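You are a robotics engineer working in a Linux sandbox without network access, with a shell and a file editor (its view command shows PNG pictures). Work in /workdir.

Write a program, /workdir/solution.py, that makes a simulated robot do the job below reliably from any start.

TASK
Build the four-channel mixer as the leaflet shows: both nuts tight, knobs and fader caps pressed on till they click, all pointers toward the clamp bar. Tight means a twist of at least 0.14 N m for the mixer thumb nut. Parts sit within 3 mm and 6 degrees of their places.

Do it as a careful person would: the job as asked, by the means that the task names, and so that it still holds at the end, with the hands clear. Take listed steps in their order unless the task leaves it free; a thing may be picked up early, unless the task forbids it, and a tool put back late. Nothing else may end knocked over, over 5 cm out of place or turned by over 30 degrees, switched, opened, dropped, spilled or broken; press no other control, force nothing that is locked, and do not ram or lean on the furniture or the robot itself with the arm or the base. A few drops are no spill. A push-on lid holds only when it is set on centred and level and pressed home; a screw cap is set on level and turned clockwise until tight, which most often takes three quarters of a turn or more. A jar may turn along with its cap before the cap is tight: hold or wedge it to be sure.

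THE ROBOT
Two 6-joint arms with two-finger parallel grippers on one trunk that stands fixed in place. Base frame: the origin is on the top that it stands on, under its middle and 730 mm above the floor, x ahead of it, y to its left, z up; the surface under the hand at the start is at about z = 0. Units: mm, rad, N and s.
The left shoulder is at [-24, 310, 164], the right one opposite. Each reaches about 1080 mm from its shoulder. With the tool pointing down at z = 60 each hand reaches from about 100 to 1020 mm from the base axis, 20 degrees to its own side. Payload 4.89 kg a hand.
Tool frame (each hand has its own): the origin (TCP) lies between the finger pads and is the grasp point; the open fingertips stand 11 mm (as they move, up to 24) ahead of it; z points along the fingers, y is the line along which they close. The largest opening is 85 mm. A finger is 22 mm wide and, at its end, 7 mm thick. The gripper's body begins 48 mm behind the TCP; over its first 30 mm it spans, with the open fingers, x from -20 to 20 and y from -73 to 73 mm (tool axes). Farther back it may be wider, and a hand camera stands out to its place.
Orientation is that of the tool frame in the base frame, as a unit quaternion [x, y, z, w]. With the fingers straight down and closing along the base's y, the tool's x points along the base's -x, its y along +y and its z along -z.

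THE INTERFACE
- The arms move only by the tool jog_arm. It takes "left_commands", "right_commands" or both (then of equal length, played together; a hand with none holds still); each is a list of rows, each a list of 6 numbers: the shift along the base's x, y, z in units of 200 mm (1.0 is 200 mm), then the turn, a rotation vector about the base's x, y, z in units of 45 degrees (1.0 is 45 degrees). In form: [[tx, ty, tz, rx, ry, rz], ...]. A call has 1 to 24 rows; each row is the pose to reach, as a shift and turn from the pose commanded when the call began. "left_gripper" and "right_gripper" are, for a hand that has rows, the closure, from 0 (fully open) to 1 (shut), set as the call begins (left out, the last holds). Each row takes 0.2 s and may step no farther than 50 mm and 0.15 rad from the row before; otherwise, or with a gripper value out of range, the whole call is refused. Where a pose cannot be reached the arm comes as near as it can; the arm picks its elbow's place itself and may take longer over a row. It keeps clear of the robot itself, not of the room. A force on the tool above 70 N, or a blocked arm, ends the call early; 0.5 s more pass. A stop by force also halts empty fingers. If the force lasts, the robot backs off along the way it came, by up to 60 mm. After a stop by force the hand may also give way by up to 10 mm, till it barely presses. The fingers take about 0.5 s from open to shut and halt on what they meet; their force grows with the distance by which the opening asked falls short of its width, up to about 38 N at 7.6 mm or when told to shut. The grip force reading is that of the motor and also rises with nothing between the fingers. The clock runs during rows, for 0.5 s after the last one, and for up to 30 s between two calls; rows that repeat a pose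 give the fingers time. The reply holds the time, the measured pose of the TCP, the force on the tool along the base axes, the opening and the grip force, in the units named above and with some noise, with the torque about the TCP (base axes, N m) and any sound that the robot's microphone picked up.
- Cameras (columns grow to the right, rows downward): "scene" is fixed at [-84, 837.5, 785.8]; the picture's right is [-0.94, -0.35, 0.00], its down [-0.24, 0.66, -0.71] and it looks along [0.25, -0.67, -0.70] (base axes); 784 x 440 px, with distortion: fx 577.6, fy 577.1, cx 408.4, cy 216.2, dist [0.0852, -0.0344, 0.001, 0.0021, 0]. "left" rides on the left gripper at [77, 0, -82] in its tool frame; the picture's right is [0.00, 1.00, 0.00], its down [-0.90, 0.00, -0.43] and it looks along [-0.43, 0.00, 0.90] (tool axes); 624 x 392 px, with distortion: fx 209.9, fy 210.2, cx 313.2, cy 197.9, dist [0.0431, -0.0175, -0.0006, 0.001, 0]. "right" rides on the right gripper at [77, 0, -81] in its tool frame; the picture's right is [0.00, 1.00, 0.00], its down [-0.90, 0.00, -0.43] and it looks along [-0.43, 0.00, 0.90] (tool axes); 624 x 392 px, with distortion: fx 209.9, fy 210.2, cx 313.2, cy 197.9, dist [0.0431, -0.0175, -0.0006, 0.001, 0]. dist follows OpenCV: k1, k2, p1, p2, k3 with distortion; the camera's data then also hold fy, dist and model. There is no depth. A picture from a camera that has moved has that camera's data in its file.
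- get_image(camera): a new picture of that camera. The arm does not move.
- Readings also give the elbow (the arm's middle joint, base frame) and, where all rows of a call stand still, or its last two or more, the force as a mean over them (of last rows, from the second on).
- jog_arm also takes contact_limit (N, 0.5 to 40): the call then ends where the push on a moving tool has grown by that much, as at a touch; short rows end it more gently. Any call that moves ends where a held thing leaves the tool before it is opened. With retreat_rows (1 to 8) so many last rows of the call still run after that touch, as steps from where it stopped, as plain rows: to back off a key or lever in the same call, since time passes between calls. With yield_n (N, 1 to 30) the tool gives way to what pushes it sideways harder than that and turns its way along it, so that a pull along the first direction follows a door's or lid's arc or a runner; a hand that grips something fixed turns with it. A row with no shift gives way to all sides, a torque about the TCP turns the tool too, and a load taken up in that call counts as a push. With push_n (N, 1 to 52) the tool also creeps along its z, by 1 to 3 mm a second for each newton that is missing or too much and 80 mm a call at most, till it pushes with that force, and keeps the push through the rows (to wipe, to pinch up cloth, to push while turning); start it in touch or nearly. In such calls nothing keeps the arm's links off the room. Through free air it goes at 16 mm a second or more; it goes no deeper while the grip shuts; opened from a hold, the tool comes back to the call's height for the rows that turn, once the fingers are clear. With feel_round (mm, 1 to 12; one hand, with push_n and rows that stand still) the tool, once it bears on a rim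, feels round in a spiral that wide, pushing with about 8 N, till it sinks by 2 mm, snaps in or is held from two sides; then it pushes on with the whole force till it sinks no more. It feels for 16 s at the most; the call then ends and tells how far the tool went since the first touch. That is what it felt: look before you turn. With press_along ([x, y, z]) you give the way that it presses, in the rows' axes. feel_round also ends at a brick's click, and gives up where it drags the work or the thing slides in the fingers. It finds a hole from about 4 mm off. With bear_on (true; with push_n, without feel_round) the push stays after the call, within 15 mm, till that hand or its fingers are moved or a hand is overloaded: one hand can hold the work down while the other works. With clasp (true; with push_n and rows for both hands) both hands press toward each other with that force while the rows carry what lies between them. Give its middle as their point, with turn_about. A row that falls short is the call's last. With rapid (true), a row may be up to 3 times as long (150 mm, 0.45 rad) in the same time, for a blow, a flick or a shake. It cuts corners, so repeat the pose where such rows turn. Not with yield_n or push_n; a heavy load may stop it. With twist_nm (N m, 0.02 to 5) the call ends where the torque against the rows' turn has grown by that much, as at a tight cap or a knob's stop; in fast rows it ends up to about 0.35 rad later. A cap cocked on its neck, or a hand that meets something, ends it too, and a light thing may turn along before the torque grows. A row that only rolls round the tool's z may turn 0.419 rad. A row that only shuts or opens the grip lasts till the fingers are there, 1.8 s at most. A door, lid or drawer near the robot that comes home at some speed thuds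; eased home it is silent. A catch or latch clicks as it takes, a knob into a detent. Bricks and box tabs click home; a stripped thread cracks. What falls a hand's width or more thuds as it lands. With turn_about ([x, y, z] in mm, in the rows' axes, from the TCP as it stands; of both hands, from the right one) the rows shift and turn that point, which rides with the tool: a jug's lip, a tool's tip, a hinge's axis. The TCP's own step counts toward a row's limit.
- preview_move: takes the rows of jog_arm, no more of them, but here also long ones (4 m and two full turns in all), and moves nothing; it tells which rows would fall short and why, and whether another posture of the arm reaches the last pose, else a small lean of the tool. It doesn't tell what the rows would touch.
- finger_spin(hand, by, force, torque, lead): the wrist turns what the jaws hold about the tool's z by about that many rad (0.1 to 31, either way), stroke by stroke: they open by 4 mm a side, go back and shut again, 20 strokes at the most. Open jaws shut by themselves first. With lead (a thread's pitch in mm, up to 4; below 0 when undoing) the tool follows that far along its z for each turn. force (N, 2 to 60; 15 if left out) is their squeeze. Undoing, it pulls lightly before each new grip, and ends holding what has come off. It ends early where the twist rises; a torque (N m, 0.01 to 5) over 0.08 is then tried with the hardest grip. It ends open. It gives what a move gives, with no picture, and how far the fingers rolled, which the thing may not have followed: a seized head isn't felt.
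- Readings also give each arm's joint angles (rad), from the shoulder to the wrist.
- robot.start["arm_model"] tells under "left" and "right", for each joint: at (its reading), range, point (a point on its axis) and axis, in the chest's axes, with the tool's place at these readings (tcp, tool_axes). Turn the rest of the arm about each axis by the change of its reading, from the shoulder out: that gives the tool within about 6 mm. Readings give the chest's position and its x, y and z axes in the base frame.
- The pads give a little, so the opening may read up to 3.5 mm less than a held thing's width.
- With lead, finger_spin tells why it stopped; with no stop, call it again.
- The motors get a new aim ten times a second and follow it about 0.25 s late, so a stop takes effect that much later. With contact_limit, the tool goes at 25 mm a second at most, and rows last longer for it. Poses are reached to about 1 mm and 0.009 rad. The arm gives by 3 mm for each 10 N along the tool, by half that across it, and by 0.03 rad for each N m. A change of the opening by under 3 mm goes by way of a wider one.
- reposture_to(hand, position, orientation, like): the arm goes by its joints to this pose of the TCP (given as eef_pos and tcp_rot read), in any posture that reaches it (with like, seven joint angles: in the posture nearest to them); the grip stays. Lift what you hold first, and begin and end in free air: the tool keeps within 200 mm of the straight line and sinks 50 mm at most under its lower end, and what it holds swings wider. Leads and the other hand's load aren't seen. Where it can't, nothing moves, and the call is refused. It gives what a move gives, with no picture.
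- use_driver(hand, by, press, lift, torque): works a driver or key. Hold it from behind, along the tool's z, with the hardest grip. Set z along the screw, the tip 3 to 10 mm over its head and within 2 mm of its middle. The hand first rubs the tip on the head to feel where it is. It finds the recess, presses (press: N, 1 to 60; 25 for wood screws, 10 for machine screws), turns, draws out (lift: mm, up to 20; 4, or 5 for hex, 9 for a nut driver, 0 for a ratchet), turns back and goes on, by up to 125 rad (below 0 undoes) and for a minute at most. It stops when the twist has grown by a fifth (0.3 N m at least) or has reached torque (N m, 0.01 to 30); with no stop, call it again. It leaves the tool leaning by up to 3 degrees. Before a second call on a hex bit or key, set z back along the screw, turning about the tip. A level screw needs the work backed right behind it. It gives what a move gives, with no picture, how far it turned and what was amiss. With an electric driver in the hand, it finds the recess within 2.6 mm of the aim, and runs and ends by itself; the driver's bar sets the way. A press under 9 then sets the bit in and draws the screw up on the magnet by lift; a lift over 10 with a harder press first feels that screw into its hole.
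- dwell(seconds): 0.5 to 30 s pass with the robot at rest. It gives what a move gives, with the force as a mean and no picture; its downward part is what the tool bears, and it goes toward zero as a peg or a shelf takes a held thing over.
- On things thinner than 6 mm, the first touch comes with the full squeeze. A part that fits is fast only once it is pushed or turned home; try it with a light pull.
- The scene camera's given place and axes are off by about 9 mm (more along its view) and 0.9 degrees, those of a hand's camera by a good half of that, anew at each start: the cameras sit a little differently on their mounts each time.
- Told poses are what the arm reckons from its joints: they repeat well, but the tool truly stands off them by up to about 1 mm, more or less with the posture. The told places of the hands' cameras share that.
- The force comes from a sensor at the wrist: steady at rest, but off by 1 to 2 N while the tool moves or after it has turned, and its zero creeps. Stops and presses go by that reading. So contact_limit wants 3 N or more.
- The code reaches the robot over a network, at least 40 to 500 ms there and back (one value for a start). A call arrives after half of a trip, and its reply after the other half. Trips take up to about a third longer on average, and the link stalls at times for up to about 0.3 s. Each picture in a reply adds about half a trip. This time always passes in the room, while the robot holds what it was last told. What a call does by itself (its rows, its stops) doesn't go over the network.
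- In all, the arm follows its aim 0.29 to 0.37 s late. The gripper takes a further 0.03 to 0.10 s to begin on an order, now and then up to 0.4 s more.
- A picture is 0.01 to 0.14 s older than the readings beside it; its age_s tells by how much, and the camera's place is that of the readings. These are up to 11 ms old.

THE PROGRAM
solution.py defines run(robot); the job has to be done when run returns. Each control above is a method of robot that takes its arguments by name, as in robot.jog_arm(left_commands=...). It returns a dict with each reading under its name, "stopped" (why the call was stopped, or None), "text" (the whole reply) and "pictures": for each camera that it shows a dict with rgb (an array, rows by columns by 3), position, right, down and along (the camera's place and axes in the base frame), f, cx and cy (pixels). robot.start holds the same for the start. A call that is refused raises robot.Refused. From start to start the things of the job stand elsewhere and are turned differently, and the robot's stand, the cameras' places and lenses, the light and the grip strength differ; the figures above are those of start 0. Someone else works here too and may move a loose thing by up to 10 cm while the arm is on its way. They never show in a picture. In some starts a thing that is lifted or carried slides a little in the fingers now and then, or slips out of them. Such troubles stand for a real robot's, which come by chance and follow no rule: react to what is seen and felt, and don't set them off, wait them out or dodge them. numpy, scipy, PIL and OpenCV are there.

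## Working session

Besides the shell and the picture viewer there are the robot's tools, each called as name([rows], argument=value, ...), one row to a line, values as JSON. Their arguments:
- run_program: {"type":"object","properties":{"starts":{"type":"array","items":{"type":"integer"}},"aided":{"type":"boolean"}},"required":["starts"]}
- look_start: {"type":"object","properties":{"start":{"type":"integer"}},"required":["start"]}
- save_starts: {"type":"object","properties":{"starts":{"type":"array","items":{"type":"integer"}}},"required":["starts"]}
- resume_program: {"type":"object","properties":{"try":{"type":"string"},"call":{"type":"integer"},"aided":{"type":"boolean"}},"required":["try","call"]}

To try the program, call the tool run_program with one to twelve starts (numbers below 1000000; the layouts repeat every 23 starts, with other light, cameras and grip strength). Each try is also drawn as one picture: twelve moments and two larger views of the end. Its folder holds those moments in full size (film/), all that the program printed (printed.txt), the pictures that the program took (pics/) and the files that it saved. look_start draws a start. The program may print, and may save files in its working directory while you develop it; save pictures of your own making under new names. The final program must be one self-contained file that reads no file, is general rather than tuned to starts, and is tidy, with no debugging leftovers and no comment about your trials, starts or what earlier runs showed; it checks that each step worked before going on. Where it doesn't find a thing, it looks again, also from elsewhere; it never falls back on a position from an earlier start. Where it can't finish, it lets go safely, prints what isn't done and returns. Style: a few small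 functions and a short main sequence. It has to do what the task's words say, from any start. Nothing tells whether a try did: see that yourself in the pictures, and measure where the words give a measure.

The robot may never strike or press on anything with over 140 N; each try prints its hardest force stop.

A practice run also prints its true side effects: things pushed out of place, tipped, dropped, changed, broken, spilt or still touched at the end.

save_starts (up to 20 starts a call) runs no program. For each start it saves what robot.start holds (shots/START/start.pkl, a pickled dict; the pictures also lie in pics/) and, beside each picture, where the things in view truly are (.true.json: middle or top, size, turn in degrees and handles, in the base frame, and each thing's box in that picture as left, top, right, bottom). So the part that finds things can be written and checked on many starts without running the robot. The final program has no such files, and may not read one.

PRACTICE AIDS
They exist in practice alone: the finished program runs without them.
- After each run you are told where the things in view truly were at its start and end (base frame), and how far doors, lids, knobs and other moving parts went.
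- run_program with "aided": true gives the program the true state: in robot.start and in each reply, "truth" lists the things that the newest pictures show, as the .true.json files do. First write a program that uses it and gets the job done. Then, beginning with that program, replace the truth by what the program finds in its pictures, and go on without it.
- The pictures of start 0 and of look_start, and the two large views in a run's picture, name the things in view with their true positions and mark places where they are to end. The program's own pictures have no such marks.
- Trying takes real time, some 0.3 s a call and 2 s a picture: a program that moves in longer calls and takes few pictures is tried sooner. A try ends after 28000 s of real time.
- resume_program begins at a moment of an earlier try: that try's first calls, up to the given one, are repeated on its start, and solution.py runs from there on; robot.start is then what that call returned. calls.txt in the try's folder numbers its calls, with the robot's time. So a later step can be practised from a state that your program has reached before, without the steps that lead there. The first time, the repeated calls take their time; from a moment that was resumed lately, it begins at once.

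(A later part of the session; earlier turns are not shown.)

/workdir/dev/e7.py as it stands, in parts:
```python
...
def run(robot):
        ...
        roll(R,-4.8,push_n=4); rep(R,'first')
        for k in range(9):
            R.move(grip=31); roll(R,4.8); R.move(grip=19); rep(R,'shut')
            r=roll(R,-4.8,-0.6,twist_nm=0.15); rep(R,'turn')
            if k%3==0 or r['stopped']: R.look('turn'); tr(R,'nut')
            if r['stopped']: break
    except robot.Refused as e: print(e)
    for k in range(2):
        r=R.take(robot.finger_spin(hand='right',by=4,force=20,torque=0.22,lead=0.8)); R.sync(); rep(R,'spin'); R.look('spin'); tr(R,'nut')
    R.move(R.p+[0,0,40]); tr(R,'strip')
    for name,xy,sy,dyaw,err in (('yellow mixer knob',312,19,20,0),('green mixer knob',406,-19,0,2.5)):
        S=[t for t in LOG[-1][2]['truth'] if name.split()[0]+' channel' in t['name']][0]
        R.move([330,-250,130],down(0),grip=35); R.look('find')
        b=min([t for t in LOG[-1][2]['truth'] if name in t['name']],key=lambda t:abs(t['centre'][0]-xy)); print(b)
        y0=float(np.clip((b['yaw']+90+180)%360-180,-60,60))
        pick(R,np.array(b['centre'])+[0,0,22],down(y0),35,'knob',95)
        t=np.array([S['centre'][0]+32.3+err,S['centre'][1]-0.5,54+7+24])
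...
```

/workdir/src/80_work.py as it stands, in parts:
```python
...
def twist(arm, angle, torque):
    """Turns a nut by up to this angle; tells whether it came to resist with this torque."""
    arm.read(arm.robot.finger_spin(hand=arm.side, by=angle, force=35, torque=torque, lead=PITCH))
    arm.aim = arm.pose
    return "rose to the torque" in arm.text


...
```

```bash
cd /workdir && for r in runs/024_*; do echo "== $r"; grep -nE "FAILED|left the tool|NONE|70 N|above|blocked|out of reach|thud" $r/log.txt | sed -E 's/head pan, tilt: \[[^]]*\]//' | cut -c1-230 | head -20; done
```

```text
== runs/024_start1
425:   # fetch FAILED 
612:   # line_up FAILED 
613:   # build_in FAILED 
== runs/024_start10
92:   # fetch FAILED 
452:   # fetch FAILED 
== runs/024_start11
== runs/024_start14
737:   # line_up FAILED 
738:   # build_in FAILED 
751:   # fetch FAILED 
== runs/024_start17
718:   # route NONE [255.5 -184.6 55.5 y-32 t45] -> [249.4 -181.3 53.5 y-33 t60] 
== runs/024_start2
93:   # fetch FAILED 
== runs/024_start4
88:58 124s r line_up>go n=17 [293.5 82.8 183.4 y178 t0] gap 0.0 F [1.2, 0.2, 1.3] Tz -0.09  | stopped in row 15 (right hand): the held thing left the tool; the commanded pose is now the measured one
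89:   # line_up FAILED 
95:   # build_in FAILED 
179:   # fetch FAILED 
536:   # line_up FAILED 
537:   # build_in FAILED 
696:420 923s r fetch g=0.0 n=1 [319.1 -161.8 41.5 y56 t0] gap 12.0 F [-0.6, 0.1, 3.9] Tz -0.02  | stops so far: 1, the hardest at 70 N | stopped in row 1 (right hand): the force on the tool passed its limit at 70 N (the readings a
697:421 925s r fetch g=24.0 n=2 [319.0 -161.9 41.4 y56 t0] gap 24.0 F [0.2, 0.3, 0.3] Tz -0.01  | stops so far: 1, the hardest at 70 N
698:422 926s r fetch n=2 [320.0 -161.7 74.0 y56 t0] gap 24.0 F [-0.9, 0.9, -0.9] Tz -0.01  | stops so far: 1, the hardest at 70 N
699:   # fetch FAILED (4s cpu)
700:423 927s r find>go g=0.0 n=3 [319.4 -161.6 169.1 y56 t0] gap 0.0 F [-0.5, 0.8, -0.9] Tz -0.03  | stops so far: 1, the hardest at 70 N
704:425 933s r fetch>come_down>go g=24.0 n=7 [173.3 -52.8 65.9 y16 t0] gap 24.0 F [-1.7, 0.5, -1.1] Tz 0.05  | stops so far: 1, the hardest at 70 N
708:427 934s r fetch>come_down n=1 [173.9 -53.7 52.0 y16 t0] gap 24.0 F [-1.7, 0.8, -1.5] Tz 0.03  | stops so far: 1, the hardest at 70 N
709:428 936s r fetch contact_limit=8 n=2 [173.2 -54.0 30.1 y16 t0] gap 24.0 F [0.3, 0.4, 0.0] Tz -0.01  | stops so far: 1, the hardest at 70 N
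710:429 938s r fetch g=0.0 n=1 [173.2 -54.0 30.0 y16 t0] gap 12.0 F [0.5, 0.1, 0.4] Tz 0.0  | stops so far: 1, the hardest at 70 N
711:430 939s r fetch n=2 [173.3 -53.6 65.9 y16 t0] gap 12.0 F [0.1, -0.2, -0.3] Tz 0.0  | stops so far: 1, the hardest at 70 N
713:431 942s r set_down>go n=10 [145.9 20.6 49.4 y-36 t0] gap 12.0 F [-1.4, -0.4, -2.5] Tz 0.05  | stops so far: 1, the hardest at 70 N
716:433 944s r set_down contact_limit=4 n=2 [146.4 21.0 29.8 y-36 t0] gap 12.0 F [0.0, 0.2, 1.2] Tz 0.01  | stops so far: 1, the hardest at 70 N | stopped in row 2 (right hand): the force on the tool changed by as much as was aske
717:434 946s r set_down>let_go g=24.0 n=2 [146.3 21.0 29.8 y-36 t0] gap 24.4 F [-0.1, 0.0, 0.5] Tz 0.02  | stops so far: 1, the hardest at 70 N
718:435 947s r set_down>let_go n=2 [146.2 20.4 65.8 y-36 t0] gap 24.4 F [0.4, 0.3, -0.4] Tz 0.0  | stops so far: 1, the hardest at 70 N
== runs/024_start9
```

```bash
cd /workdir && for r in runs/024_*; do echo "== $r"; grep -E "by=" $r/log.txt | sed -E 's/head pan, tilt: \[[^]]*\]//; s/screw_on>twist hand=[a-z]*//; s/force=35//; s/lead=0.8//; s/gap.*fingers rolled/ rolled/; s/stopped: the twist at the wrist//' | cut -c1-130; done; cat tools/mk.py; ls runs/024_start4
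```

```text
== runs/024_start1
154 331s r  by=4  torque=0.2  [350.5 -65.2 87.6 y100 t0]  rolled: 0.017 | strokes: 2 |  rose to the torque asked for
155 339s r  by=1  torque=0.34  [350.5 -65.5 89.1 y43 t0]  rolled: 0.995 | strokes: 1
156 351s r  by=1  torque=0.2  [350.5 -65.4 88.3 y29 t0]  rolled: 0.017 | strokes: 2 |  rose to the torque asked for
205 501s r  by=4  torque=0.2  [353.8 126.6 88.0 y116 t0]  rolled: 0.017 | strokes: 2 |  rose to the torque asked for
206 509s r  by=1  torque=0.34  [353.9 126.8 88.0 y59 t0]  rolled: 0.995 | strokes: 1
207 521s r  by=1  torque=0.2  [353.8 126.6 88.0 y53 t0]  rolled: 0.017 | strokes: 2 |  rose to the torque asked for
== runs/024_start10
180 418s r  by=4  torque=0.2  [350.0 -64.2 87.7 y53 t0]  rolled: 0.0 | strokes: 2 |  rose to the torque asked for
181 426s r  by=1  torque=0.34  [349.8 -65.6 88.2 y-5 t0]  rolled: 0.995 | strokes: 1
182 438s r  by=1  torque=0.2  [349.7 -65.3 87.8 y-10 t0]  rolled: 0.0 | strokes: 2 |  rose to the torque asked for
220 578s r  by=4  torque=0.2  [351.6 127.1 88.9 y62 t0]  rolled: 0.14 | strokes: 2 |  rose to the torque asked for
221 586s r  by=1  torque=0.34  [351.7 127.1 88.8 y5 t0]  rolled: 0.995 | strokes: 1
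222 598s r  by=1  torque=0.2  [351.5 127.2 88.2 y1 t0]  rolled: 0.0 | strokes: 2 |  rose to the torque asked for
== runs/024_start11
157 345s r  by=4  torque=0.2  [353.1 -62.8 88.6 y93 t0]  rolled: 0.017 | strokes: 2 |  rose to the torque asked for
158 352s r  by=1  torque=0.34  [354.0 -63.1 88.4 y36 t0]  rolled: 0.995 | strokes: 1
159 364s r  by=1  torque=0.2  [354.0 -63.3 88.5 y30 t0]  rolled: 0.017 | strokes: 2 |  rose to the torque asked for
197 495s r  by=4  torque=0.2  [353.7 129.4 88.6 y43 t0]  rolled: 0.367 | strokes: 2 |  rose to the torque asked for
198 503s r  by=1  torque=0.34  [353.6 129.4 89.8 y-14 t0]  rolled: 0.995 | strokes: 1
199 515s r  by=1  torque=0.2  [353.3 129.2 88.6 y-22 t0]  rolled: 0.017 | strokes: 2 |  rose to the torque asked for
== runs/024_start14
162 358s r  by=4  torque=0.2  [350.2 -163.1 88.2 y34 t0]  rolled: 0.0 | strokes: 2 |  rose to the torque asked for
163 373s r  by=1  torque=0.34  [350.0 -164.6 88.1 y-22 t0]  rolled: 0.995 | strokes: 2
164 385s r  by=1  torque=0.2  [349.7 -164.9 88.5 y-22 t0]  rolled: 0.0 | strokes: 2 |  rose to the torque asked for
213 540s r  by=4  torque=0.2  [354.9 29.0 88.1 y56 t0]  rolled: 0.0 | strokes: 2 |  rose to the torque asked for
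214 552s r  by=1  torque=0.34  [355.0 28.9 88.1 y40 t0]  rolled: 0.122 | strokes: 2 |  rose to the torque asked for
== runs/024_start17
181 393s r  by=4  torque=0.2  [350.0 -61.6 91.2 y54 t0]  rolled: 0.0 | strokes: 2 |  rose to the torque asked for
182 406s r  by=1  torque=0.34  [349.4 -62.5 91.2 y28 t0]  rolled: 0.122 | strokes: 2 |  rose to the torque asked for
268 632s r  by=4  torque=0.2  [349.4 129.3 88.9 y68 t0]  rolled: 0.0 | strokes: 2 |  rose to the torque asked for
269 645s r  by=1  torque=0.34  [349.3 129.3 88.9 y55 t0]  rolled: 0.122 | strokes: 2 |  rose to the torque asked for
== runs/024_start2
164 426s r  by=4  torque=0.2  [348.8 -64.7 88.0 y-114 t0]  rolled: 3.997 | strokes: 3
165 449s r  by=4  torque=0.2  [349.6 -65.4 87.9 y83 t0]  rolled: 0.244 | strokes: 2 |  rose to the torque asked for
166 456s r  by=1  torque=0.34  [348.1 -64.6 88.1 y26 t0]  rolled: 0.995 | strokes: 1
167 468s r  by=1  torque=0.2  [347.4 -64.8 88.3 y22 t0]  rolled: 0.017 | strokes: 2 |  rose to the torque asked for
216 634s r  by=4  torque=0.2  [349.9 128.9 89.0 y121 t0]  rolled: 0.017 | strokes: 2 |  rose to the torque asked for
217 642s r  by=1  torque=0.34  [349.9 128.9 89.1 y63 t0]  rolled: 0.995 | strokes: 1
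218 654s r  by=1  torque=0.2  [349.7 128.7 88.2 y57 t0]  rolled: 0.017 | strokes: 2 |  rose to the torque asked for
== runs/024_start4
204 478s r  by=4  torque=0.2  [351.5 -67.6 88.2 y108 t0]  rolled: 0.0 | strokes: 2 |  rose to the torque asked for
205 491s r  by=1  torque=0.34  [351.3 -67.7 87.9 y92 t0]  rolled: 0.262 | strokes: 2 |  rose to the torque asked for
243 633s r  by=4  torque=0.2  [353.5 126.1 87.9 y54 t0]  rolled: 0.0 | strokes: 2 |  rose to the torque asked for
244 646s r  by=1  torque=0.34  [353.6 126.0 87.8 y35 t0]  rolled: 0.0 | strokes: 2 |  rose to the torque asked for
== runs/024_start9
151 335s r  by=4  torque=0.2  [352.4 -13.4 87.8 y98 t0]  rolled: 0.157 | strokes: 2 |  rose to the torque asked for
152 343s r  by=1  torque=0.34  [353.5 -14.0 88.5 y41 t0]  rolled: 0.995 | strokes: 1
153 355s r  by=1  torque=0.2  [353.6 -13.6 87.8 y29 t0]  rolled: 0.157 | strokes: 2 |  rose to the torque asked for
191 489s r  by=4  torque=0.2  [352.5 178.7 87.8 y115 t0]  rolled: 0.157 | strokes: 2 |  rose to the torque asked for
192 496s r  by=1  torque=0.34  [352.6 178.9 88.5 y58 t0]  rolled: 0.995 | strokes: 1
193 508s r  by=1  torque=0.2  [352.7 178.8 87.7 y46 t0]  rolled: 0.157 | strokes: 2 |  rose to the torque asked for
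"""mk.py [clean] [resume RUN STEP] [last N] [extra FILE]"""
import sys,glob,pickle,base64
a=sys.argv[1:];s=''.join(open(f).read() for f in sorted(glob.glob('/workdir/src/*.py')))
if 'clean' not in a:
    w=open('/workdir/dev/logwrap.py').read()
    if 'resume' in a:
        i=a.index('resume');st=pickle.load(open(f'/workdir/runs/{a[i+1]}/dev.pkl','rb'));st=st[0][int(a[i+2][1:])]['state'] if a[i+2][0]=='p' else st[1][int(a[i+2])];print('call',st['n'])
        w=w.replace('RESUME = None','RESUME = %r'%base64.b64encode(pickle.dumps(st)))
    if 'last' in a: w=w.replace('LAST = 99','LAST = '+a[a.index('last')+1])
    s+=w
    if 'extra' in a: s+=open(a[a.index('extra')+1]).read()
open('/workdir/solution.py','w').write(s);compile(s,'s','exec');print(len(s.splitlines()),'lines')
calls.txt
dev.pkl
film
film.png
log.txt
pics
printed.txt
solution.py
```

```bash
cd /workdir && sed -n 685,703p runs/024_start4/log.txt | sed -E 's/head pan, tilt: \[[^]]*\]//' | cut -c1-420; grep -n "70 N (the" runs/*/log.txt | sed -E 's/head pan, tilt: \[[^]]*\]//' | cut -c1-200
```

```text
   # measure_hold True [-6.06  0.78 22.99] [0.  0.  0.7] [318.3 -161.2 35.8 y57 t0] E(far) 
413 911s r set_down contact_limit=4 n=2 [319.7 -161.4 39.9 y58 t15] gap 12.0 F [0.8, 0.1, 0.9] Tz -0.01  | stopped in row 2 (right hand): the force on the tool changed by as much as was asked; the commanded pose now lies on the row's line, as far along as the tool got
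414 912s r set_down>let_go g=24.0 n=2 [319.7 -161.4 39.9 y58 t15] gap 24.4 F [0.8, 0.1, 0.7] Tz -0.01 
415 914s r set_down>let_go n=2 [319.3 -161.5 75.4 y58 t15] gap 24.4 F [0.2, 0.2, 0.0] Tz 0.0 
   # plan fader cap [318.3 -161.2 15.9 y57 t0] s1.00 E(far) right w12 o24 c0.4 [318.3 -161.1 38.9 y57 t0] -> place 
416 915s r fetch>come_down>go g=24.0 n=2 [318.7 -161.0 74.9 y57 t1] gap 24.4 F [-0.1, 0.5, 0.5] Tz 0.03 
417 PIC right fetch>come_down
   # admit fader cap [319.5 -161.9 15.9 y-124 t0] s0.55 E(far) 
   # review fader cap [318.3 -161.2 15.9 y57 t0] s1.00 E(far) -> True missing ['fader cap'] (3s cpu)
418 920s r fetch>come_down n=1 [320.0 -161.5 60.3 y56 t0] gap 24.4 F [0.4, -0.2, 0.1] Tz 0.03 
419 921s r fetch contact_limit=8 n=2 [319.6 -161.7 38.9 y56 t0] gap 24.4 F [-0.7, 0.7, 0.5] Tz 0.0 
420 923s r fetch g=0.0 n=1 [319.1 -161.8 41.5 y56 t0] gap 12.0 F [-0.6, 0.1, 3.9] Tz -0.02  | stops so far: 1, the hardest at 70 N | stopped in row 1 (right hand): the force on the tool passed its limit at 70 N (the readings are from after the stop); the commanded pose is now the measured one
421 925s r fetch g=24.0 n=2 [319.0 -161.9 41.4 y56 t0] gap 24.0 F [0.2, 0.3, 0.3] Tz -0.01  | stops so far: 1, the hardest at 70 N
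422 926s r fetch n=2 [320.0 -161.7 74.0 y56 t0] gap 24.0 F [-0.9, 0.9, -0.9] Tz -0.01  | stops so far: 1, the hardest at 70 N
   # fetch FAILED (4s cpu)
423 927s r find>go g=0.0 n=3 [319.4 -161.6 169.1 y56 t0] gap 0.0 F [-0.5, 0.8, -0.9] Tz -0.03  | stops so far: 1, the hardest at 70 N
424 PIC right find
   # admit fader cap [178.7 -51.3 7.0 y-164 t0] s0.56 E(-0.3 0.7 -0.0 y0.2 T0) 
   # plan fader cap [178.7 -51.3 7.0 y-164 t0] s0.56 E(-0.3 0.7 -0.0 y0.2 T0) right w12 o24 c1.4 [173.0 -52.9 30.0 y16 t0] -> [150.2 16.9 6.9 y144 t0] 
runs/018_start0/log.txt:701:423 861s r fetch g=0.0 n=1 [449.0 -79.2 32.8 y62 t0] gap 12.1 F [-1.5, 1.0, 7.6] Tz -0.02 stops so far: 1, the hardest at 70 N | stopped in row 1 (right hand): the force on
runs/024_start4/log.txt:696:420 923s r fetch g=0.0 n=1 [319.1 -161.8 41.5 y56 t0] gap 12.0 F [-0.6, 0.1, 3.9] Tz -0.02  | stops so far: 1, the hardest at 70 N | stopped in row 1 (right hand): the forc
```

```bash
cd /workdir && cat dev/logwrap.py; cat tools/lib.py
```

```text
# ================================================================ dev logging
import pickle, time, traceback, base64, sys
np.set_printoptions(precision=2, suppress=True, linewidth=200)
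_F = open('log.txt', 'w'); _PICS = {}; _STATES = {}; _S = dict(n=0, clock=0, truth=[], cell=None)
_KINDS = {s.kind.name: s.kind for s in STEPS}
def _log(*a): print(*a, file=_F, flush=True)
def _pp(P): return '[%.1f %.1f %.1f y%.0f t%.0f]' % (*at(P), np.degrees(heading(P)), np.degrees(norm(tilt(P))))
def _tp(P): return '[%.1f %.1f %.1f y%.0f t%.0f]' % (*at(P), np.degrees(heading(P @ DOWN)), np.degrees(norm(tilt(P @ DOWN))))
def _err(kind, P):
    tr = [t for t in _S['truth'] if 'tilt' in t and t['name'].replace(' mixer', '').replace(' channel', '').replace('mixer ', '') == kind.name]
    if not tr: return ''
    c = at(P @ shift(z=-8 if 'strip' in kind.name else 0)); t = min(tr, key=lambda t: norm(c - t['centre'])); e = c - t['centre']
    if norm(e) > 25: return 'E(far)'
    per = 360 / len(kind.twins); dy = 0 if t['tilt'] > 30 else (np.degrees(heading(P)) - t['yaw'] - 90 + per / 2) % per - per / 2
    return 'E(%.1f %.1f %.1f y%.1f T%.0f)' % (*e, dy, t['tilt'])
def _state(cell):
    sc = cell.scene
    return dict(n=_S['n'], case=sc.case, bench=sc.bench, built=len(sc.built), loose=[(p.kind.name, p.pose, p.score, p.studied, [getattr(v, 'n', 0) for v in p.views]) for p in sc.loose],
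                arms=[{k: (v.name if k == 'load' and v else (v.pose, v.width, v.opening) if k == 'grip' and isinstance(v, Grip) else v) for k, v in vars(a).items() if k not in ('robot', 'scene', 'other')} for a in cell.arms])
class _Proxy:
    def __init__(s, robot): s.r, s.start, s.Refused = robot, robot.start, robot.Refused
    def __getattr__(s, name):
        def call(**a):
            who = '>'.join(f.name for f in traceback.extract_stack()[:-1] if f.name in _WHO)
            if _S['clock'] > _S.get('limit', 1650) and not _S.get('over'): _S['over'] = 1; raise Stuck('dev time limit')
            r = getattr(s.r, name)(**a); _S['n'] += 1
            if name == 'get_image':
                _S['truth'] = r.get('truth', []); _S['pic'] = r['pictures'][a['camera']]
                _log(_S['n'], 'PIC', a['camera'], who); return r
            side = a.get('hand') or ('left' if 'left_commands' in a else 'right'); _S['clock'] = r['clock']
            P = shift(*r[side + '_eef_pos']); P[:3, :3] = Rotation.from_quat(r[side + '_tcp_rot']).as_matrix()
            extra = ' | '.join(l for l in r['text'].split('\n') if l and not l.startswith(('left_', 'right_', 'chest', 'clock', 'left joints', 'right joints')))
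            opts = ' '.join('%s=%s' % (k, len(v) if k.endswith('commands') else round(85 * (1 - v), 1) if k.endswith('gripper') else v) for k, v in a.items() if k != 'rapid').replace(side + '_', '').replace('commands', 'n').replace('gripper', 'g')
            _log(_S['n'], '%.0fs' % r['clock'], side[0], who, opts, _tp(P), 'gap', r[side + '_finger_gap'], 'F', r[side + '_force'], 'Tz', r[side + '_torque'][2], extra[:330])
            return r
        return call
_WHO = {k for k, v in globals().items() if callable(v) and getattr(v, '__module__', None) == __name__ and not k.startswith('_')} - {'run', 'do_step', 'build_in'} | {'go'}
def _hook(owner, name, after, before=None):
    if (name not in owner) if isinstance(owner, dict) else not hasattr(owner, name): return
    old = owner[name] if isinstance(owner, dict) else getattr(owner, name)
    def new(*a, **k):
        if before: before(*a)
        t = time.process_time(); r = old(*a, **k); t = time.process_time() - t
        try: msg = after(r, *a)
        except Exception: msg = 'LOGERR ' + traceback.format_exc()[-200:]
        if msg is not None: _log('   #', name, msg, '(%.0fs cpu)' % t if t > 3 else '')
        return r
    if isinstance(owner, dict): owner[name] = new
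    else: setattr(owner, name, new)
def _look(v, arm):
    v.n = _S['n']; _PICS[v.n] = dict(side=arm.side, gap=arm.gap, pic={k: x for k, x in _S['pic'].items() if k != 'rgb'}, truth=_S['truth'], state=_state(_S['cell']))
def _part(p): return p and '%s %s s%.2f %s' % (p.kind.name, _pp(p.pose), p.score, _err(p.kind, p.pose))
def _case(sc):
    t = [t for t in _S['truth'] if 'case' in t['name']]
    return '%.1f %.1f %.2f' % (*at(sc.case)[:2], np.degrees(heading(sc.case))) + (' true %s %s' % (t[0].get('centre', t[0].get('top'))[:2], t[0].get('yaw')) if t else '')
def _begin(cell, step):
    _STATES[len(cell.scene.built)] = _state(cell); _log('=== STEP', len(cell.scene.built), step.kind.name, 'call', _S['n'], 't', _S['clock']); _dump()
def _dump():
    try: pickle.dump((_PICS, _STATES), open('dev.pkl', 'wb'))
    except Exception as e: _log('DUMPERR', e)
_G = globals()
_hook(Arm, 'look', _look)
_hook(Arm, 'route', lambda r, arm, goal, gap: None if r else 'NONE %s -> %s' % (_tp(arm.aim), _tp(goal)))
_hook(Cell, '__init__', lambda r, cell, robot: _S.update(cell=cell))
_hook(Scene, 'admit', lambda r, sc, p: _part(p) if p in sc.loose else None)
_hook(Scene, 'review', lambda r, sc, v, p: '%s -> %s missing %s' % (_part(p), bool(r), [k.name for k in sc.missing().elements()]))
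_hook(Scene, 'follow_case', lambda r, sc, *a: '%s %s' % (r, _case(sc)))
_hook(_G, 'survey', lambda r, cell: 'missing %s' % [k.name for k in cell.scene.missing().elements()])
_hook(_G, 'plan', lambda m, cell, p, step: _part(p) + (' NOPLAN' if not m else ' %s w%s o%s c%.1f %s -> %s' % (m.grip.arm.side, m.grip.width, m.grip.opening, m.grip.cost, _tp(p.pose @ m.grip.pose), 'place' if m.station is None else _pp(m.station.pose))))
_hook(_G, 'fetch', lambda r, *a: 'OK' if r else 'FAILED')
_hook(_G, 'measure_hold', lambda r, arm, v, *a: '%s %s %s %s %s' % (r, at(arm.hold), np.degrees(rotvec(arm.hold @ inv(_S['hold']))).round(1), _pp(v.tool @ arm.hold), _err(arm.load, v.tool @ arm.hold)), lambda arm, *a: _S.update(hold=arm.hold))
_hook(_G, 'line_up', lambda r, *a: 'FAILED' if r is None else _tp(r))
for _k in ('lay_in', 'press_on', 'screw_on', 'build_in'): _hook(_G, _k, lambda r, *a: 'OK' if r else 'FAILED')
_hook(_G, 'seen_at_place', lambda r, sc, step, *a: '%s PLACE %s' % (_part(r), _err(step.kind, sc.case @ step.place)))
_hook(_G, 'sits_right', lambda r, *a: None if r else 'FAILED')
_hook(_G, 'do_step', lambda *a: None, _begin)
_run = run
RESUME = None
def _restore(cell, robot):
    st = pickle.loads(base64.b64decode(RESUME)); _S['n'] = st['n']; _S['cell'] = cell
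    sc = cell.scene = Scene(); cell.failures = []; sc.case, sc.bench = st['case'], st['bench']; sc.built = list(STEPS[:st['built']])
    for name, pose, score, studied, _ in st['loose']:
        sc.loose.append(Part(_KINDS[name], pose, min([r for r in _KINDS[name].rests if len(r.turns)], key=lambda r: abs(r.turns[:, 2, :3] - pose[2, :3]).sum(1).min()), [], score)); sc.loose[-1].studied = studied
    cell.arms = []
    for d in st['arms']:
        a = Arm.__new__(Arm); vars(a).update(d); a.robot, a.scene = robot, sc; cell.arms.append(a)
        if 'left_eef_pos' in robot.start: a.load = None; a.read(robot.start); a.aim = a.pose
    cell.arms[0].other, cell.arms[1].other = cell.arms[::-1]
LAST = 99
def run(robot):
    if RESUME:
        Cell.__init__ = _restore; _G['find_case'] = _G['survey'] = lambda cell: None
    inner = do_step
    def step_(cell, step):
        if len(cell.scene.built) >= LAST: raise Stuck('dev stop')
        if not any(step is s for s in cell.scene.built): inner(cell, step)
    _G['do_step'] = step_
    try: _run(_Proxy(robot))
    except Exception: _log(traceback.format_exc()); print(traceback.format_exc()[-600:])
    _dump(); print('calls', _S['n'], 'clock', _S['clock'], 'cpu', round(time.process_time()))
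import os;os.environ['OMP_NUM_THREADS']=os.environ['OPENBLAS_NUM_THREADS']='1'
import sys,glob,pickle,time,re
import numpy as np,cv2
np.set_printoptions(precision=2,suppress=True,linewidth=200)
_src=''.join(open(f).read() for f in sorted(glob.glob('/workdir/src/*.py')))
open('/tmp/built.py','w').write(_src);cv2.setNumThreads(1)
exec(compile(_src,'/tmp/built.py','exec'))
def load(d):
    if not d.startswith(('runs','/')): d='runs/'+d
    return pickle.load(open('/workdir/'+d+'/log.pkl','rb'))
def toolpose(r,side):
    p=shift(*r[side+'_eef_pos']);p[:3,:3]=Rotation.from_quat(r[side+'_tcp_rot']).as_matrix();return p
def told(p):
    T=shift(*p['position']);T[:3,:3]=Rotation.from_matrix(np.c_[p['right'],p['down'],p['along']]).as_matrix();return T
try: NOM=pickle.load(open('/tmp/nom.pkl','rb'))
except Exception:
    NOM={}
    for side in ('left','right'):
        A=np.array([inv(toolpose(r,side))@told(r['pictures'][side]) for r in (pickle.load(open(f'/workdir/shots/{k}/start.pkl','rb')) for k in range(40))])
        print(side,at(A).mean(0),at(A).std(0),np.degrees(rotvec(A)).mean(0),np.degrees(rotvec(A)).std(0));NOM[side]=nudge(np.r_[at(A).mean(0),rotvec(A).mean(0)])
    pickle.dump(NOM,open('/tmp/nom.pkl','wb'))
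def mkview(l,mount=np.eye(4)):
    v=View(l[2]['pictures'][l[1]],l[1],mount,l[3][l[1]+'_finger_gap']);v.raw=l[2]['pictures'][l[1]]['rgb'];v.side=l[1];v.tag=l[0];v.truth=l[2].get('truth',[]);return v
def draw(view,items,ctr=None,half=None,sc=2,text='',gamma=0.8,mask=False):
    raw=getattr(view,'raw',None)
    if raw is None: raw=np.uint8(view.rgb)
    if ctr is None: c=np.array([311.5,195.5]);hw=np.array([312,196])
    else: c=view.pixels(apply(inv(view.pose),np.array([ctr],float)))[0];hw=np.array([half,half])
    M=np.array([[-sc,0,(c[0]+hw[0])*sc],[0,-sc,(c[1]+hw[1])*sc]]);size=tuple(int(k) for k in 2*hw*sc)
    im=cv2.warpAffine(raw,M,size,flags=cv2.INTER_CUBIC);im=(255*(im/255)**gamma).astype('u1')
    if mask: im[cv2.Canny(np.uint8(cv2.warpAffine(view.free,M,size)*255),50,100)>0]=(255,0,255)
    for shape,pose in items:
        m=view.match(shape,inv(view.pose)@pose,2)
        if not m: continue
        for q,s,o in zip((m.found-m.offset[:,None]*m.across)@M[:,:2].T+M[:,2],m.strength,m.offset):
            cv2.circle(im,(int(round(q[0])),int(round(q[1]))),1 if sc>1.5 else 0,(0,255,255) if s>0.3 and abs(o)<1 else (255,0,255),-1)
    cv2.putText(im,text,(3,12),0,0.42,(0,0,0),3);cv2.putText(im,text,(3,12),0,0.42,(255,255,0),1)
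    return im
def tile(ims,cols,out='/workdir/view/a.png'):
    ims=list(ims)
    while len(ims)%cols: ims.append(np.zeros_like(ims[0]))
    cv2.imwrite(out,np.vstack([np.hstack(ims[i:i+cols]) for i in range(0,len(ims),cols)])[:,:,::-1])
CY={s:32 for s in range(23)};CY.update({5:-18,16:-18,6:-68,14:-68,21:-68,8:-118,9:82})
def calib(s,L,side,shape=None,pads=None):
    CASE=shape or Shape(CASE_FRAME+list(SLOTS.values()),3)
    V=[mkview(l) for l in L if l[0]=='cal' and l[1]==side];P=shift(293,CY[s%23],54)
    T=[(v,CASE,lambda v,c:inv(v.told@nudge(c[6:]))@P@nudge(c)) for v in V]
    c=adjust(T,[3,3,.01,.0001,.0001,.001,1,1,1,.001,.001,.001],(14,12,10,8,5))
    c=adjust(T,[9,9,.01,.001,.001,.1,4,4,8,.01,.01,.01],(5,3,2,2,2),c)
    if pads:
        for v in V: v.free[:]=1
        c=adjust(T+[(v,pads,lambda v,c:inv(v.told@nudge(c[6:]))@v.tool) for v in V],[9,9,.01,.001,.001,.1,4,4,8,.01,.01,.01],(3,2,2),c)
    for v in V: v.correct(nudge(c[6:]))
    return P@nudge(c),nudge(c[6:]),V,c
def ortho(v,P,x0,x1,y0,y1,z,s):
    Y,X=np.meshgrid(np.arange(y1,y0,-s),np.arange(x1,x0,-s));uv=v.pixels(apply(inv(v.pose)@P,np.stack([X,Y,0*X+z],-1)))
    return cv2.remap(v.raw,np.float32(uv),None,cv2.INTER_CUBIC)
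SURV={int(d.split('start')[1])%23:d for d in sorted(glob.glob('runs/01[234]_start*',root_dir='/workdir'))}
def short(n): return n.replace(' mixer','').replace(' channel','').replace('mixer thumb ','').replace('fader ','').replace('clamp ','')
def wire(view,solids,im,sc=1,col=(255,0,255)):
    for P,bl in solids:
        for b in bl:
            for a,c,*_ in block_edges(b):
                pts=apply(inv(view.pose)@P,np.linspace(a,c,max(2,int(norm(a-c)/6))))
                ok=(pts[:,2]>5)&(np.hypot(pts[:,0],pts[:,1])<1.85*pts[:,2])
                for q in view.pixels(pts[ok]):
                    x,y=int(round((623-q[0])*sc)),int(round((391-q[1])*sc))
                    if 0<=x<im.shape[1] and 0<=y<im.shape[0]: im[y,x]=col
    return im
def truepose(t):
    n=t['name'];c=t['centre']
    if 'strip' in n: return shift(*c)@turn(z=radians(t['yaw']+90))@shift(z=8)
    if 'nut' in n: return shift(*c)@turn(z=radians(t['yaw']))
    return shift(*c)@turn(z=radians(t['yaw']+90))
def blocks_of(n):
    if 'strip' in n: return strip_blocks(n.split()[0])
    if 'knob' in n: return knob_blocks(n.split()[0])
    return BAR_BLOCKS if 'bar' in n else NUT_BLOCKS if 'nut' in n else CAP_BLOCKS
PADS_=Shape([box(-8.7,8.7,s*0.5,s*6,-11.7,24.3,'any') for s in(-1,1)],1)

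KINDS={s.kind.name:s.kind for s in STEPS}
def kindof(n): return KINDS[n.replace(' mixer','').replace(' channel','').replace('mixer ','')]
def compare(kind,P,truth):
    tr=[t for t in truth if 'tilt' in t and 'case' not in t['name'] and 'leaflet' not in t['name'] and 'board' not in t['name'] and kindof(t['name']) is kind]
    if not tr: return None
    c=at(P@shift(z=-8 if 'strip' in kind.name else 0));t=min(tr,key=lambda t:norm(c-t['centre']));e=c-t['centre']
    if norm(e)>18: return None
    per=360/len(kind.twins);dy=0 if t['tilt']>30 or kind is NUT else (np.degrees(heading(P))-t['yaw']-90+per/2)%per-per/2
    return np.r_[e,dy,np.degrees(np.arccos(P[2,2].clip(-1,1))),t['tilt']]

@lru_cache(None)
def devlog(run): return pickle.load(open(f'/workdir/runs/{run}/dev.pkl','rb'))
def pic(run,n):
    d=devlog(run)[0][n];side=d['side'];st=d['state'];a=st['arms'][side=='right']
    fs=sorted(glob.glob(f'/workdir/runs/{run}/pics/*.png'),key=lambda f:int(os.path.basename(f).split('_')[0]));ks=sorted(devlog(run)[0]);f=fs[ks.index(n)-len(ks)];assert side in f
    raw=cv2.imread(f)[:,:,::-1].copy()
    P=devlog(run)[0];mount=P[max(P)]['state']['arms'][side=='right']['mount']
    v=View(dict(d['pic'],rgb=raw),side,mount,d['gap']);v.raw,v.truth,v.side,v.n,v.arm,v.state=raw,d['truth'],side,n,a,st;return v
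def scene_of(st,run=None):
    sc=Scene();sc.case,sc.bench,sc.built=st['case'],st['bench'],list(STEPS[:st['built']])
    for name,pose,score,studied,vs in st['loose']:
        p=Part(KINDS[name],pose);p.score,p.studied,p.vs=score,studied,vs;sc.loose.append(p)
    return sc
def show(run,ns,cols=2,sc=1.25,over=True):
    ims=[]
    for n in ns:
        v=pic(run,n);s=scene_of(v.state);it=[(p.kind.shape,p.pose) for p in s.loose]
        if v.arm['load']: it.append((KINDS[v.arm['load']].shape,v.tool@v.arm['hold']))
        ims.append(draw(v,it if over else [],sc=sc,text=str(n)))
    tile(ims,cols)
def cell_of(st):
    cell=Cell.__new__(Cell);cell.scene=scene_of(st);cell.failures=[];cell.arms=[]
    for p in cell.scene.loose: p.rest=min([r for r in p.kind.rests if len(r.turns)],key=lambda r:abs(r.turns[:,2,:3]-p.pose[2,:3]).sum(1).min())
    for d in st['arms']:
        a=Arm.__new__(Arm);vars(a).update(d);a.scene=cell.scene;cell.arms.append(a)
        if a.load: a.load=KINDS[a.load]
        if a.grip: a.grip=Grip(0,a,*a.grip)
    cell.arms[0].other,cell.arms[1].other=cell.arms[::-1];return cell
def why(arm,pose,gap,solids):
    poses=pose[None];near,far,hand,spare=arm.balls(poses,gap);links=np.concatenate([near[:,6:],far],1);tips=carried(poses,finger_points(gap));other=np.concatenate(arm.other.balls(arm.other.home[None],50)[:3],1)
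    return dict(zip('tips joint hand links self other'.split(),np.round(np.ravel([room_around(tips,solids)-1.2,spare,room_around(hand,solids)-4,room_around(links,solids)-8,room_between(np.concatenate([hand,tips[:,1:40:5]],1),near)-28,room_between(np.concatenate([links,hand],1),other)-32])).astype(int).tolist()))
```

```bash
cd /workdir && f(){ sed -n "$2,$3p" runs/024_start$1/log.txt | sed -E 's/head pan, tilt: \[[^]]*\]//' | cut -c1-190; echo; }; f 1 606 625; f 14 730 765; f 4 530 545; f 1 420 428
```

```text
   # measure_hold True [ 0.71  0.34 21.87] [0.1 4.8 0.7] [256.3 88.5 82.0 y-2 t5] E(-0.7 0.5 1.0 y-3.0 T0) 
   # follow_case True 292.2 31.4 -0.90 
368 759s r line_up>go n=2 [255.3 89.5 102.7 y2 t5] gap 12.0 F [0.0, -0.3, 0.8] Tz -0.02 
369 PIC right line_up
   # measure_hold True [-0.25  0.56 22.99] [-0.1 -4.8 -0.8] [257.5 90.2 79.9 y-0 t5] E(0.5 0.2 -0.1 y-2.0 T4) 
   # follow_case True 292.1 31.7 -0.85 
   # line_up FAILED 
   # build_in FAILED 
370 763s r set_down>go n=10 [274.3 -157.4 59.6 y29 t0] gap 12.0 F [1.0, -0.8, 1.5] Tz 0.0 
371 PIC right set_down
   # measure_hold True [-0.12  0.6  22.99] [-0.   0.  -0.7] [274.0 -156.9 36.7 y27 t0] E(-0.0 1.1 0.7 y-1.7 T0) 
372 765s r set_down contact_limit=4 n=2 [274.3 -157.4 39.2 y29 t0] gap 12.0 F [-0.1, 0.2, 0.6] Tz -0.03  | stopped in row 2 (right hand): the force on the tool changed by as much as was aske
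373 766s r set_down>let_go g=24.0 n=2 [274.3 -157.4 39.2 y29 t0] gap 23.7 F [0.1, -0.1, 0.4] Tz -0.02 
374 767s r set_down>let_go n=2 [274.1 -157.4 75.4 y29 t0] gap 23.7 F [0.0, -0.1, -0.3] Tz -0.04 
   # plan fader cap [274.0 -156.9 16.1 y27 t0] s1.00 E(-0.0 1.1 -19.9 y-1.7 T0) right w12 o24 c0.3 [273.8 -156.8 39.0 y27 t0] -> place 
375 768s r fetch>come_down>go g=24.0 n=2 [274.1 -156.9 74.4 y27 t0] gap 23.7 F [0.1, 0.1, -0.3] Tz -0.01 
376 PIC right fetch>come_down
   # admit fader cap [274.6 -157.4 16.1 y29 t0] s0.65 E(0.6 0.6 0.1 y-0.5 T0) 
   # review fader cap [274.0 -156.9 16.1 y27 t0] s1.00 E(-0.0 1.1 0.1 y-1.7 T0) -> True missing [] 
377 770s r fetch>come_down n=1 [274.3 -157.8 61.5 y28 t0] gap 23.7 F [0.1, 0.2, 0.2] Tz -0.01 

441 894s r fetch g=0.0 n=1 [143.2 -106.4 28.8 y51 t0] gap 12.1 F [-0.1, 0.2, 0.3] Tz 0.0 
442 896s r fetch n=2 [143.5 -106.4 65.3 y51 t0] gap 12.1 F [0.1, 0.2, -0.2] Tz -0.02 
   # fetch OK 
443 898s r line_up>go n=11 [253.9 -121.6 104.2 y-1 t0] gap 12.1 F [1.9, -0.6, -5.1] Tz -0.04 
444 PIC right line_up
   # measure_hold True [ 6.17  0.62 11.22] [ 0.  -8.   1.2] [247.8 -120.7 92.9 y177 t8] E(far) 
   # follow_case True 292.0 -65.4 -1.39 
   # line_up FAILED 
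   # build_in FAILED 
445 902s r set_down>go n=11 [143.1 -107.6 49.3 y50 t0] gap 12.1 F [0.2, 0.4, -0.1] Tz 0.0 
446 PIC right set_down
   # measure_hold True [ 6.05  0.93 11.33] [ 0.   0.  -0.2] [138.8 -111.8 38.1 y-131 t8] E(far) 
447 904s r set_down>go n=3 [148.6 -100.7 36.5 y51 t8] gap 12.1 F [-0.4, 0.1, 0.3] Tz 0.0 
448 905s r set_down contact_limit=4 n=2 [148.8 -100.4 30.1 y51 t8] gap 12.1 F [0.1, 0.3, 1.2] Tz 0.0  | stopped in row 2 (right hand): the force on the tool changed by as much as was asked; 
449 907s r set_down>let_go g=24.1 n=2 [148.8 -100.4 30.1 y51 t8] gap 24.4 F [0.0, 0.2, 0.0] Tz 0.0 
450 908s r set_down>let_go n=2 [148.7 -100.6 65.5 y51 t8] gap 24.4 F [0.2, 0.3, -0.1] Tz -0.03 
   # plan fader cap [143.4 -106.6 6.6 y-130 t0] s1.00 E(far) right w12 o24 c0.3 [143.4 -106.6 29.6 y50 t0] -> place 
451 909s r fetch>come_down>go g=24.0 n=2 [143.2 -106.7 65.9 y50 t0] gap 24.4 F [0.2, 0.5, -0.6] Tz -0.01 
452 PIC right fetch>come_down
   # admit fader cap [147.4 -102.1 7.0 y51 t0] s0.65 E(far) 
   # review fader cap [143.4 -106.6 6.6 y-130 t0] s1.00 E(far) -> True missing [] 
   # fetch FAILED 
   # plan fader cap [147.4 -102.1 7.0 y-129 t0] s0.65 E(far) right w12 o24 c0.3 [147.4 -102.1 30.0 y51 t0] -> place 
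453 911s r fetch>come_down>go g=24.0 n=2 [147.3 -102.6 64.6 y51 t0] gap 24.4 F [-0.1, -0.1, 0.0] Tz 0.0 
454 PIC right fetch>come_down
   # admit fader cap [147.4 -102.1 7.0 y-129 t0] s0.67 E(far) 
   # review fader cap [147.4 -102.1 7.0 y-129 t0] s0.65 E(far) -> True missing [] 
455 912s r fetch>come_down n=1 [147.7 -102.2 52.6 y51 t0] gap 24.4 F [0.3, 0.4, 0.0] Tz 0.01 
456 914s r fetch contact_limit=8 n=2 [147.5 -102.2 30.6 y51 t0] gap 24.4 F [-0.2, -0.2, 0.3] Tz -0.01 
457 915s r fetch g=0.0 n=1 [147.5 -102.2 30.5 y51 t0] gap 12.1 F [-0.3, -0.2, 0.1] Tz -0.01 
458 916s r fetch n=2 [148.1 -102.1 66.7 y51 t0] gap 12.1 F [-0.2, -0.4, -0.3] Tz -0.02 
   # fetch OK 
459 920s r line_up>go n=11 [254.4 -121.2 104.9 y-1 t0] gap 12.1 F [1.9, -1.1, -5.2] Tz -0.05 
460 PIC right line_up
   # measure_hold True [-1.13 -0.42 24.97] [-0.5  3.  -0.6] [255.6 -121.6 79.9 y179 t3] E(far) 
   # follow_case True 291.8 -65.6 -1.37 

327 777s r fetch g=0.0 n=1 [167.5 -17.0 31.3 y133 t0] gap 15.1 F [-0.4, -0.3, 0.1] Tz -0.01 
328 778s r fetch n=2 [167.3 -17.4 68.0 y133 t0] gap 15.1 F [-0.6, 0.0, -0.8] Tz -0.02 
   # fetch OK 
329 783s r line_up>go n=18 [323.8 11.2 106.2 y22 t0] gap 15.1 F [-3.3, -0.4, -4.1] Tz 0.1 
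330 PIC right line_up
   # measure_hold False [ 0.    0.   22.94] [-0.  0. -0.] [323.3 11.3 83.0 y-1 t0] E(-0.7 0.3 -9.0 y-0.6 T11) 
   # line_up FAILED 
   # build_in FAILED 
331 786s r set_down>go n=8 [273.6 -157.3 60.9 y37 t0] gap 15.1 F [-2.0, 0.0, -3.2] Tz 0.08 
332 PIC right set_down
   # measure_hold True [-0.36 -0.55 14.51] [ 3.6 14.4  1.6] [274.2 -157.4 46.4 y13 t15] E(0.2 -0.4 0.4 y-3.1 T10) 
333 788s r set_down>go n=4 [270.6 -160.8 51.2 y39 t15] gap 15.1 F [-2.5, 0.4, -2.6] Tz 0.02 
334 790s r set_down contact_limit=4 n=2 [271.0 -160.3 36.1 y39 t14] gap 15.1 F [0.2, -1.8, 0.5] Tz 0.04  | stopped in row 2 (right hand): the force on the tool changed by as much as was aske
335 792s r set_down>let_go g=27.1 n=2 [270.7 -160.1 35.5 y39 t15] gap 26.8 F [-0.2, 0.6, 0.5] Tz 0.01 
336 793s r set_down>let_go n=2 [270.2 -160.5 71.3 y39 t15] gap 27.1 F [0.3, -0.1, -1.5] Tz 0.0 
   # plan green knob [273.4 -157.4 17.4 y15 t0] s1.00 E(far) right w15.2 o27.2 c0.4 [273.4 -157.4 40.3 y38 t0] -> place 

   # plan yellow knob [179.1 15.7 8.5 y-31 t0] s0.46 E(0.1 -0.3 -0.5 y-125.0 T0) right w15.2 o27.2 c0.8 [173.1 16.6 31.4 y172 t0] -> [124.4 -37.6 8.3 y-45 t0] (4s cpu)
264 611s r fetch>come_down>go g=27.2 n=7 [172.9 17.1 67.8 y172 t0] gap 27.3 F [0.5, 0.2, 0.2] Tz 0.03 
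265 PIC right fetch>come_down
   # admit yellow knob [178.9 16.0 8.5 y96 t0] s0.59 E(-0.1 -0.0 -0.5 y2.1 T0) 
   # review yellow knob [179.1 15.7 8.5 y-31 t0] s0.46 E(0.1 -0.3 -0.5 y-125.0 T0) -> True missing [] 
   # fetch FAILED 
   # plan yellow knob [178.9 16.0 8.5 y96 t0] s0.59 E(-0.1 -0.0 -0.5 y2.1 T0) right w15.2 o27.2 c1.1 [173.1 17.7 31.4 y164 t0] -> [142.0 -57.1 8.3 y90 t0] (4s cpu)
266 618s r fetch>come_down>go g=27.2 n=2 [173.0 18.0 67.0 y163 t0] gap 27.3 F [0.1, -0.1, 0.2] Tz 0.01 
267 PIC right fetch>come_down
```

```bash
cd /workdir && for r in runs/024_*; do echo "== $r"; grep -E "seen_at_place" $r/log.txt | grep -E "cap|None|nut|bar" | cut -c1-150; done
```

```text
== runs/024_start1
   # seen_at_place clamp bar [352.0 31.1 58.3 y-1 t0] s0.68 E(-0.0 0.1 -0.7 y0.2 T0) PLACE E(0.1 0.0 -0.1 y0.3 T0) 
   # seen_at_place thumb nut [351.7 -65.0 68.8 y59 t0] s0.69 E(1.7 1.0 -2.2 y2.8 T0) PLACE E(0.6 0.8 -0.1 y3.2 T0) 
   # seen_at_place thumb nut [354.8 127.0 69.7 y26 t0] s0.67 E(0.8 0.0 -1.3 y4.7 T0) PLACE E(0.2 0.3 -0.0 y-2.0 T0) 
   # seen_at_place fader cap [257.4 89.0 61.8 y2 t0] s0.60 E(0.4 -0.0 -0.2 y-0.1 T0) PLACE E(0.2 -0.0 0.1 y-2.9 T0) 
   # seen_at_place fader cap [256.3 51.0 62.4 y0 t0] s0.62 E(far) PLACE E(far) 
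   # seen_at_place fader cap [256.0 13.8 62.2 y-1 t0] s0.62 E(far) PLACE E(far) 
   # seen_at_place fader cap [255.2 -24.5 61.7 y0 t0] s0.62 E(far) PLACE E(far) 
== runs/024_start10
   # seen_at_place clamp bar [350.7 31.1 58.5 y-1 t0] s0.76 E(-1.3 0.1 -0.5 y0.1 T0) PLACE E(-1.7 0.2 -0.1 y0.1 T0) 
   # seen_at_place thumb nut [350.1 -65.5 69.0 y111 t0] s0.74 E(0.1 -0.5 -2.0 y3.4 T0) PLACE E(-0.9 -0.2 -0.1 y0.8 T0) 
   # seen_at_place thumb nut [352.6 127.3 69.1 y-1 t0] s0.75 E(0.6 0.3 -1.9 y1.7 T0) PLACE E(-0.1 1.3 -0.0 y1.9 T0) 
   # seen_at_place fader cap [254.7 89.1 60.2 y-0 t0] s0.69 E(-1.3 0.1 -1.8 y-0.4 T0) PLACE E(-0.7 0.6 0.1 y-1.0 T0) 
   # seen_at_place fader cap [254.3 51.4 62.1 y3 t0] s0.69 E(far) PLACE E(far) 
   # seen_at_place fader cap [254.4 13.3 61.6 y2 t0] s0.68 E(far) PLACE E(far) 
   # seen_at_place fader cap [253.5 -24.0 61.9 y-2 t0] s0.68 E(far) PLACE E(far) 
== runs/024_start11
   # seen_at_place clamp bar [354.0 31.9 58.0 y-0 t0] s0.74 E(1.0 0.9 -1.0 y-0.1 T0) PLACE E(-0.1 1.3 -0.1 y-0.1 T0) 
   # seen_at_place thumb nut [354.7 -63.4 68.6 y-1 t0] s0.74 E(1.7 0.6 -2.4 y0.6 T0) PLACE E(0.2 0.1 -0.2 y2.0 T0) 
   # seen_at_place thumb nut [354.7 128.5 70.1 y32 t0] s0.74 E(1.7 -0.5 -0.9 y-4.4 T0) PLACE E(1.0 0.2 -0.1 y3.9 T0) 
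   # seen_at_place fader cap [257.8 89.4 62.8 y0 t0] s0.69 E(far) PLACE E(far) 
   # seen_at_place fader cap [257.9 52.1 63.1 y-0 t0] s0.64 E(far) PLACE E(far) 
   # seen_at_place fader cap [257.7 13.5 62.8 y-0 t0] s0.68 E(far) PLACE E(far) 
   # seen_at_place fader cap [258.7 -24.1 61.0 y-1 t0] s0.67 E(1.7 -1.1 -1.0 y0.6 T0) PLACE E(1.4 -1.6 0.0 y2.1 T0) 
== runs/024_start14
   # seen_at_place clamp bar [350.7 -68.3 58.0 y-0 t0] s0.73 E(-0.3 -1.3 -1.0 y0.5 T0) PLACE E(-0.4 -1.1 -0.2 y0.4 T0) 
   # seen_at_place thumb nut [349.9 -164.8 68.1 y68 t0] s0.75 E(1.9 -0.8 -2.9 y-0.0 T0) PLACE E(0.8 -0.7 -0.2 y0.8 T0) 
   # seen_at_place thumb nut [356.1 30.1 68.0 y-3 t0] s0.72 E(2.1 1.1 -3.0 y-2.6 T0) PLACE E(1.3 0.7 -0.1 y-1.3 T0) 
   # seen_at_place fader cap [258.2 -7.6 61.9 y1 t0] s0.71 E(0.2 0.4 -0.1 y0.3 T0) PLACE E(-0.1 0.6 0.1 y-2.3 T0) 
   # seen_at_place fader cap [257.2 -45.4 61.4 y-1 t0] s0.68 E(0.2 0.6 -0.6 y-0.8 T0) PLACE E(-0.5 0.6 0.1 y-1.3 T0) 
   # seen_at_place fader cap [254.7 -83.6 62.0 y-1 t0] s0.65 E(far) PLACE E(far) 
   # seen_at_place fader cap [254.2 -121.4 62.1 y-2 t0] s0.72 E(far) PLACE E(far) 
== runs/024_start17
   # seen_at_place clamp bar [349.5 33.3 59.0 y0 t0] s0.70 E(-0.5 -0.7 0.0 y0.2 T0) PLACE E(-0.7 -0.5 -0.1 y-0.0 T0) 
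   # seen_at_place thumb nut [350.9 -62.3 68.6 y85 t0] s0.72 E(1.9 0.7 -2.4 y2.5 T0) PLACE E(0.0 0.2 -0.1 y-3.1 T0) 
   # seen_at_place thumb nut [350.7 130.5 69.0 y-4 t0] s0.70 E(0.7 1.5 -2.0 y-4.5 T0) PLACE E(0.1 1.2 -0.2 y-1.4 T0) 
   # seen_at_place fader cap [254.8 90.2 61.9 y-1 t0] s0.63 E(0.8 -0.8 -0.1 y0.0 T0) PLACE E(0.3 -0.9 0.0 y0.5 T0) 
   # seen_at_place fader cap [253.1 52.6 62.1 y1 t0] s0.65 E(far) PLACE E(far) 
   # seen_at_place fader cap [253.2 14.5 62.4 y0 t0] s0.66 E(far) PLACE E(far) 
   # seen_at_place fader cap [253.0 -23.6 61.6 y2 t0] s0.63 E(far) PLACE E(far) 
== runs/024_start2
   # seen_at_place clamp bar [351.5 34.3 58.6 y0 t0] s0.75 E(0.5 -0.7 -0.4 y0.4 T0) PLACE E(0.7 -1.2 -0.0 y0.2 T0) 
   # seen_at_place thumb nut [350.1 -63.7 70.1 y170 t0] s0.75 E(1.1 0.3 -0.9 y0.5 T0) PLACE E(0.1 0.1 0.1 y0.5 T0) 
   # seen_at_place thumb nut [350.9 130.0 69.0 y151 t0] s0.72 E(0.9 1.0 -2.0 y-1.9 T0) PLACE E(0.1 0.5 -0.1 y-3.2 T0) 
   # seen_at_place fader cap [254.0 91.0 61.7 y0 t0] s0.67 E(far) PLACE E(far) 
   # seen_at_place fader cap [253.8 52.2 61.4 y2 t0] s0.65 E(far) PLACE E(far) 
   # seen_at_place fader cap [252.8 14.3 61.0 y-0 t0] s0.66 E(-0.2 0.3 -1.0 y-0.4 T0) PLACE E(0.3 0.5 0.0 y-0.2 T0) 
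   # seen_at_place fader cap [253.2 -23.5 62.3 y2 t0] s0.66 E(far) PLACE E(far) 
== runs/024_start4
   # seen_at_place None PLACE E(far) 
   # seen_at_place clamp bar [351.4 29.1 59.0 y-1 t0] s0.67 E(-0.6 0.1 -0.0 y-0.1 T0) PLACE E(-0.9 -0.1 -0.1 y-0.1 T0) 
   # seen_at_place thumb nut [351.4 -67.3 70.6 y147 t0] s0.56 E(-0.6 -0.3 -0.4 y-1.8 T0) PLACE E(-0.4 -0.1 -0.0 y0.2 T0) 
   # seen_at_place thumb nut [354.1 126.0 68.7 y16 t0] s0.67 E(0.1 0.0 -2.3 y2.1 T0) PLACE E(-0.7 0.2 -0.1 y-4.9 T0) 
   # seen_at_place fader cap [256.7 87.8 61.5 y-2 t0] s0.58 E(far) PLACE E(far) 
   # seen_at_place fader cap [256.5 49.1 61.7 y-2 t0] s0.59 E(-0.5 0.1 -0.3 y-0.7 T0) PLACE E(-0.6 0.7 0.0 y0.2 T0) 
   # seen_at_place fader cap [255.3 12.0 62.5 y0 t0] s0.61 E(far) PLACE E(far) 
   # seen_at_place fader cap [255.5 -26.9 61.9 y-0 t0] s0.62 E(far) PLACE E(far) 
== runs/024_start9
   # seen_at_place clamp bar [352.6 82.6 58.6 y0 t0] s0.78 E(0.6 0.6 -0.4 y0.3 T0) PLACE E(0.1 1.2 -0.1 y0.4 T0) 
   # seen_at_place thumb nut [353.5 -13.6 69.5 y7 t0] s0.78 E(1.5 0.4 -1.5 y0.5 T0) PLACE E(0.8 0.0 -0.1 y4.1 T0) 
   # seen_at_place thumb nut [353.5 179.4 69.1 y2 t0] s0.78 E(1.5 0.4 -1.9 y-1.4 T0) PLACE E(0.6 0.8 -0.1 y-2.7 T0) 
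   # seen_at_place fader cap [257.4 139.0 61.5 y2 t0] s0.69 E(far) PLACE E(far) 
   # seen_at_place fader cap [257.2 101.1 61.7 y1 t0] s0.69 E(far) PLACE E(far) 
   # seen_at_place fader cap [257.9 64.6 63.9 y-0 t0] s0.65 E(far) PLACE E(far) 
   # seen_at_place fader cap [257.4 26.2 61.8 y2 t0] s0.74 E(0.4 0.2 -0.2 y0.1 T0) PLACE E(0.0 0.0 0.1 y-1.7 T0) 
```

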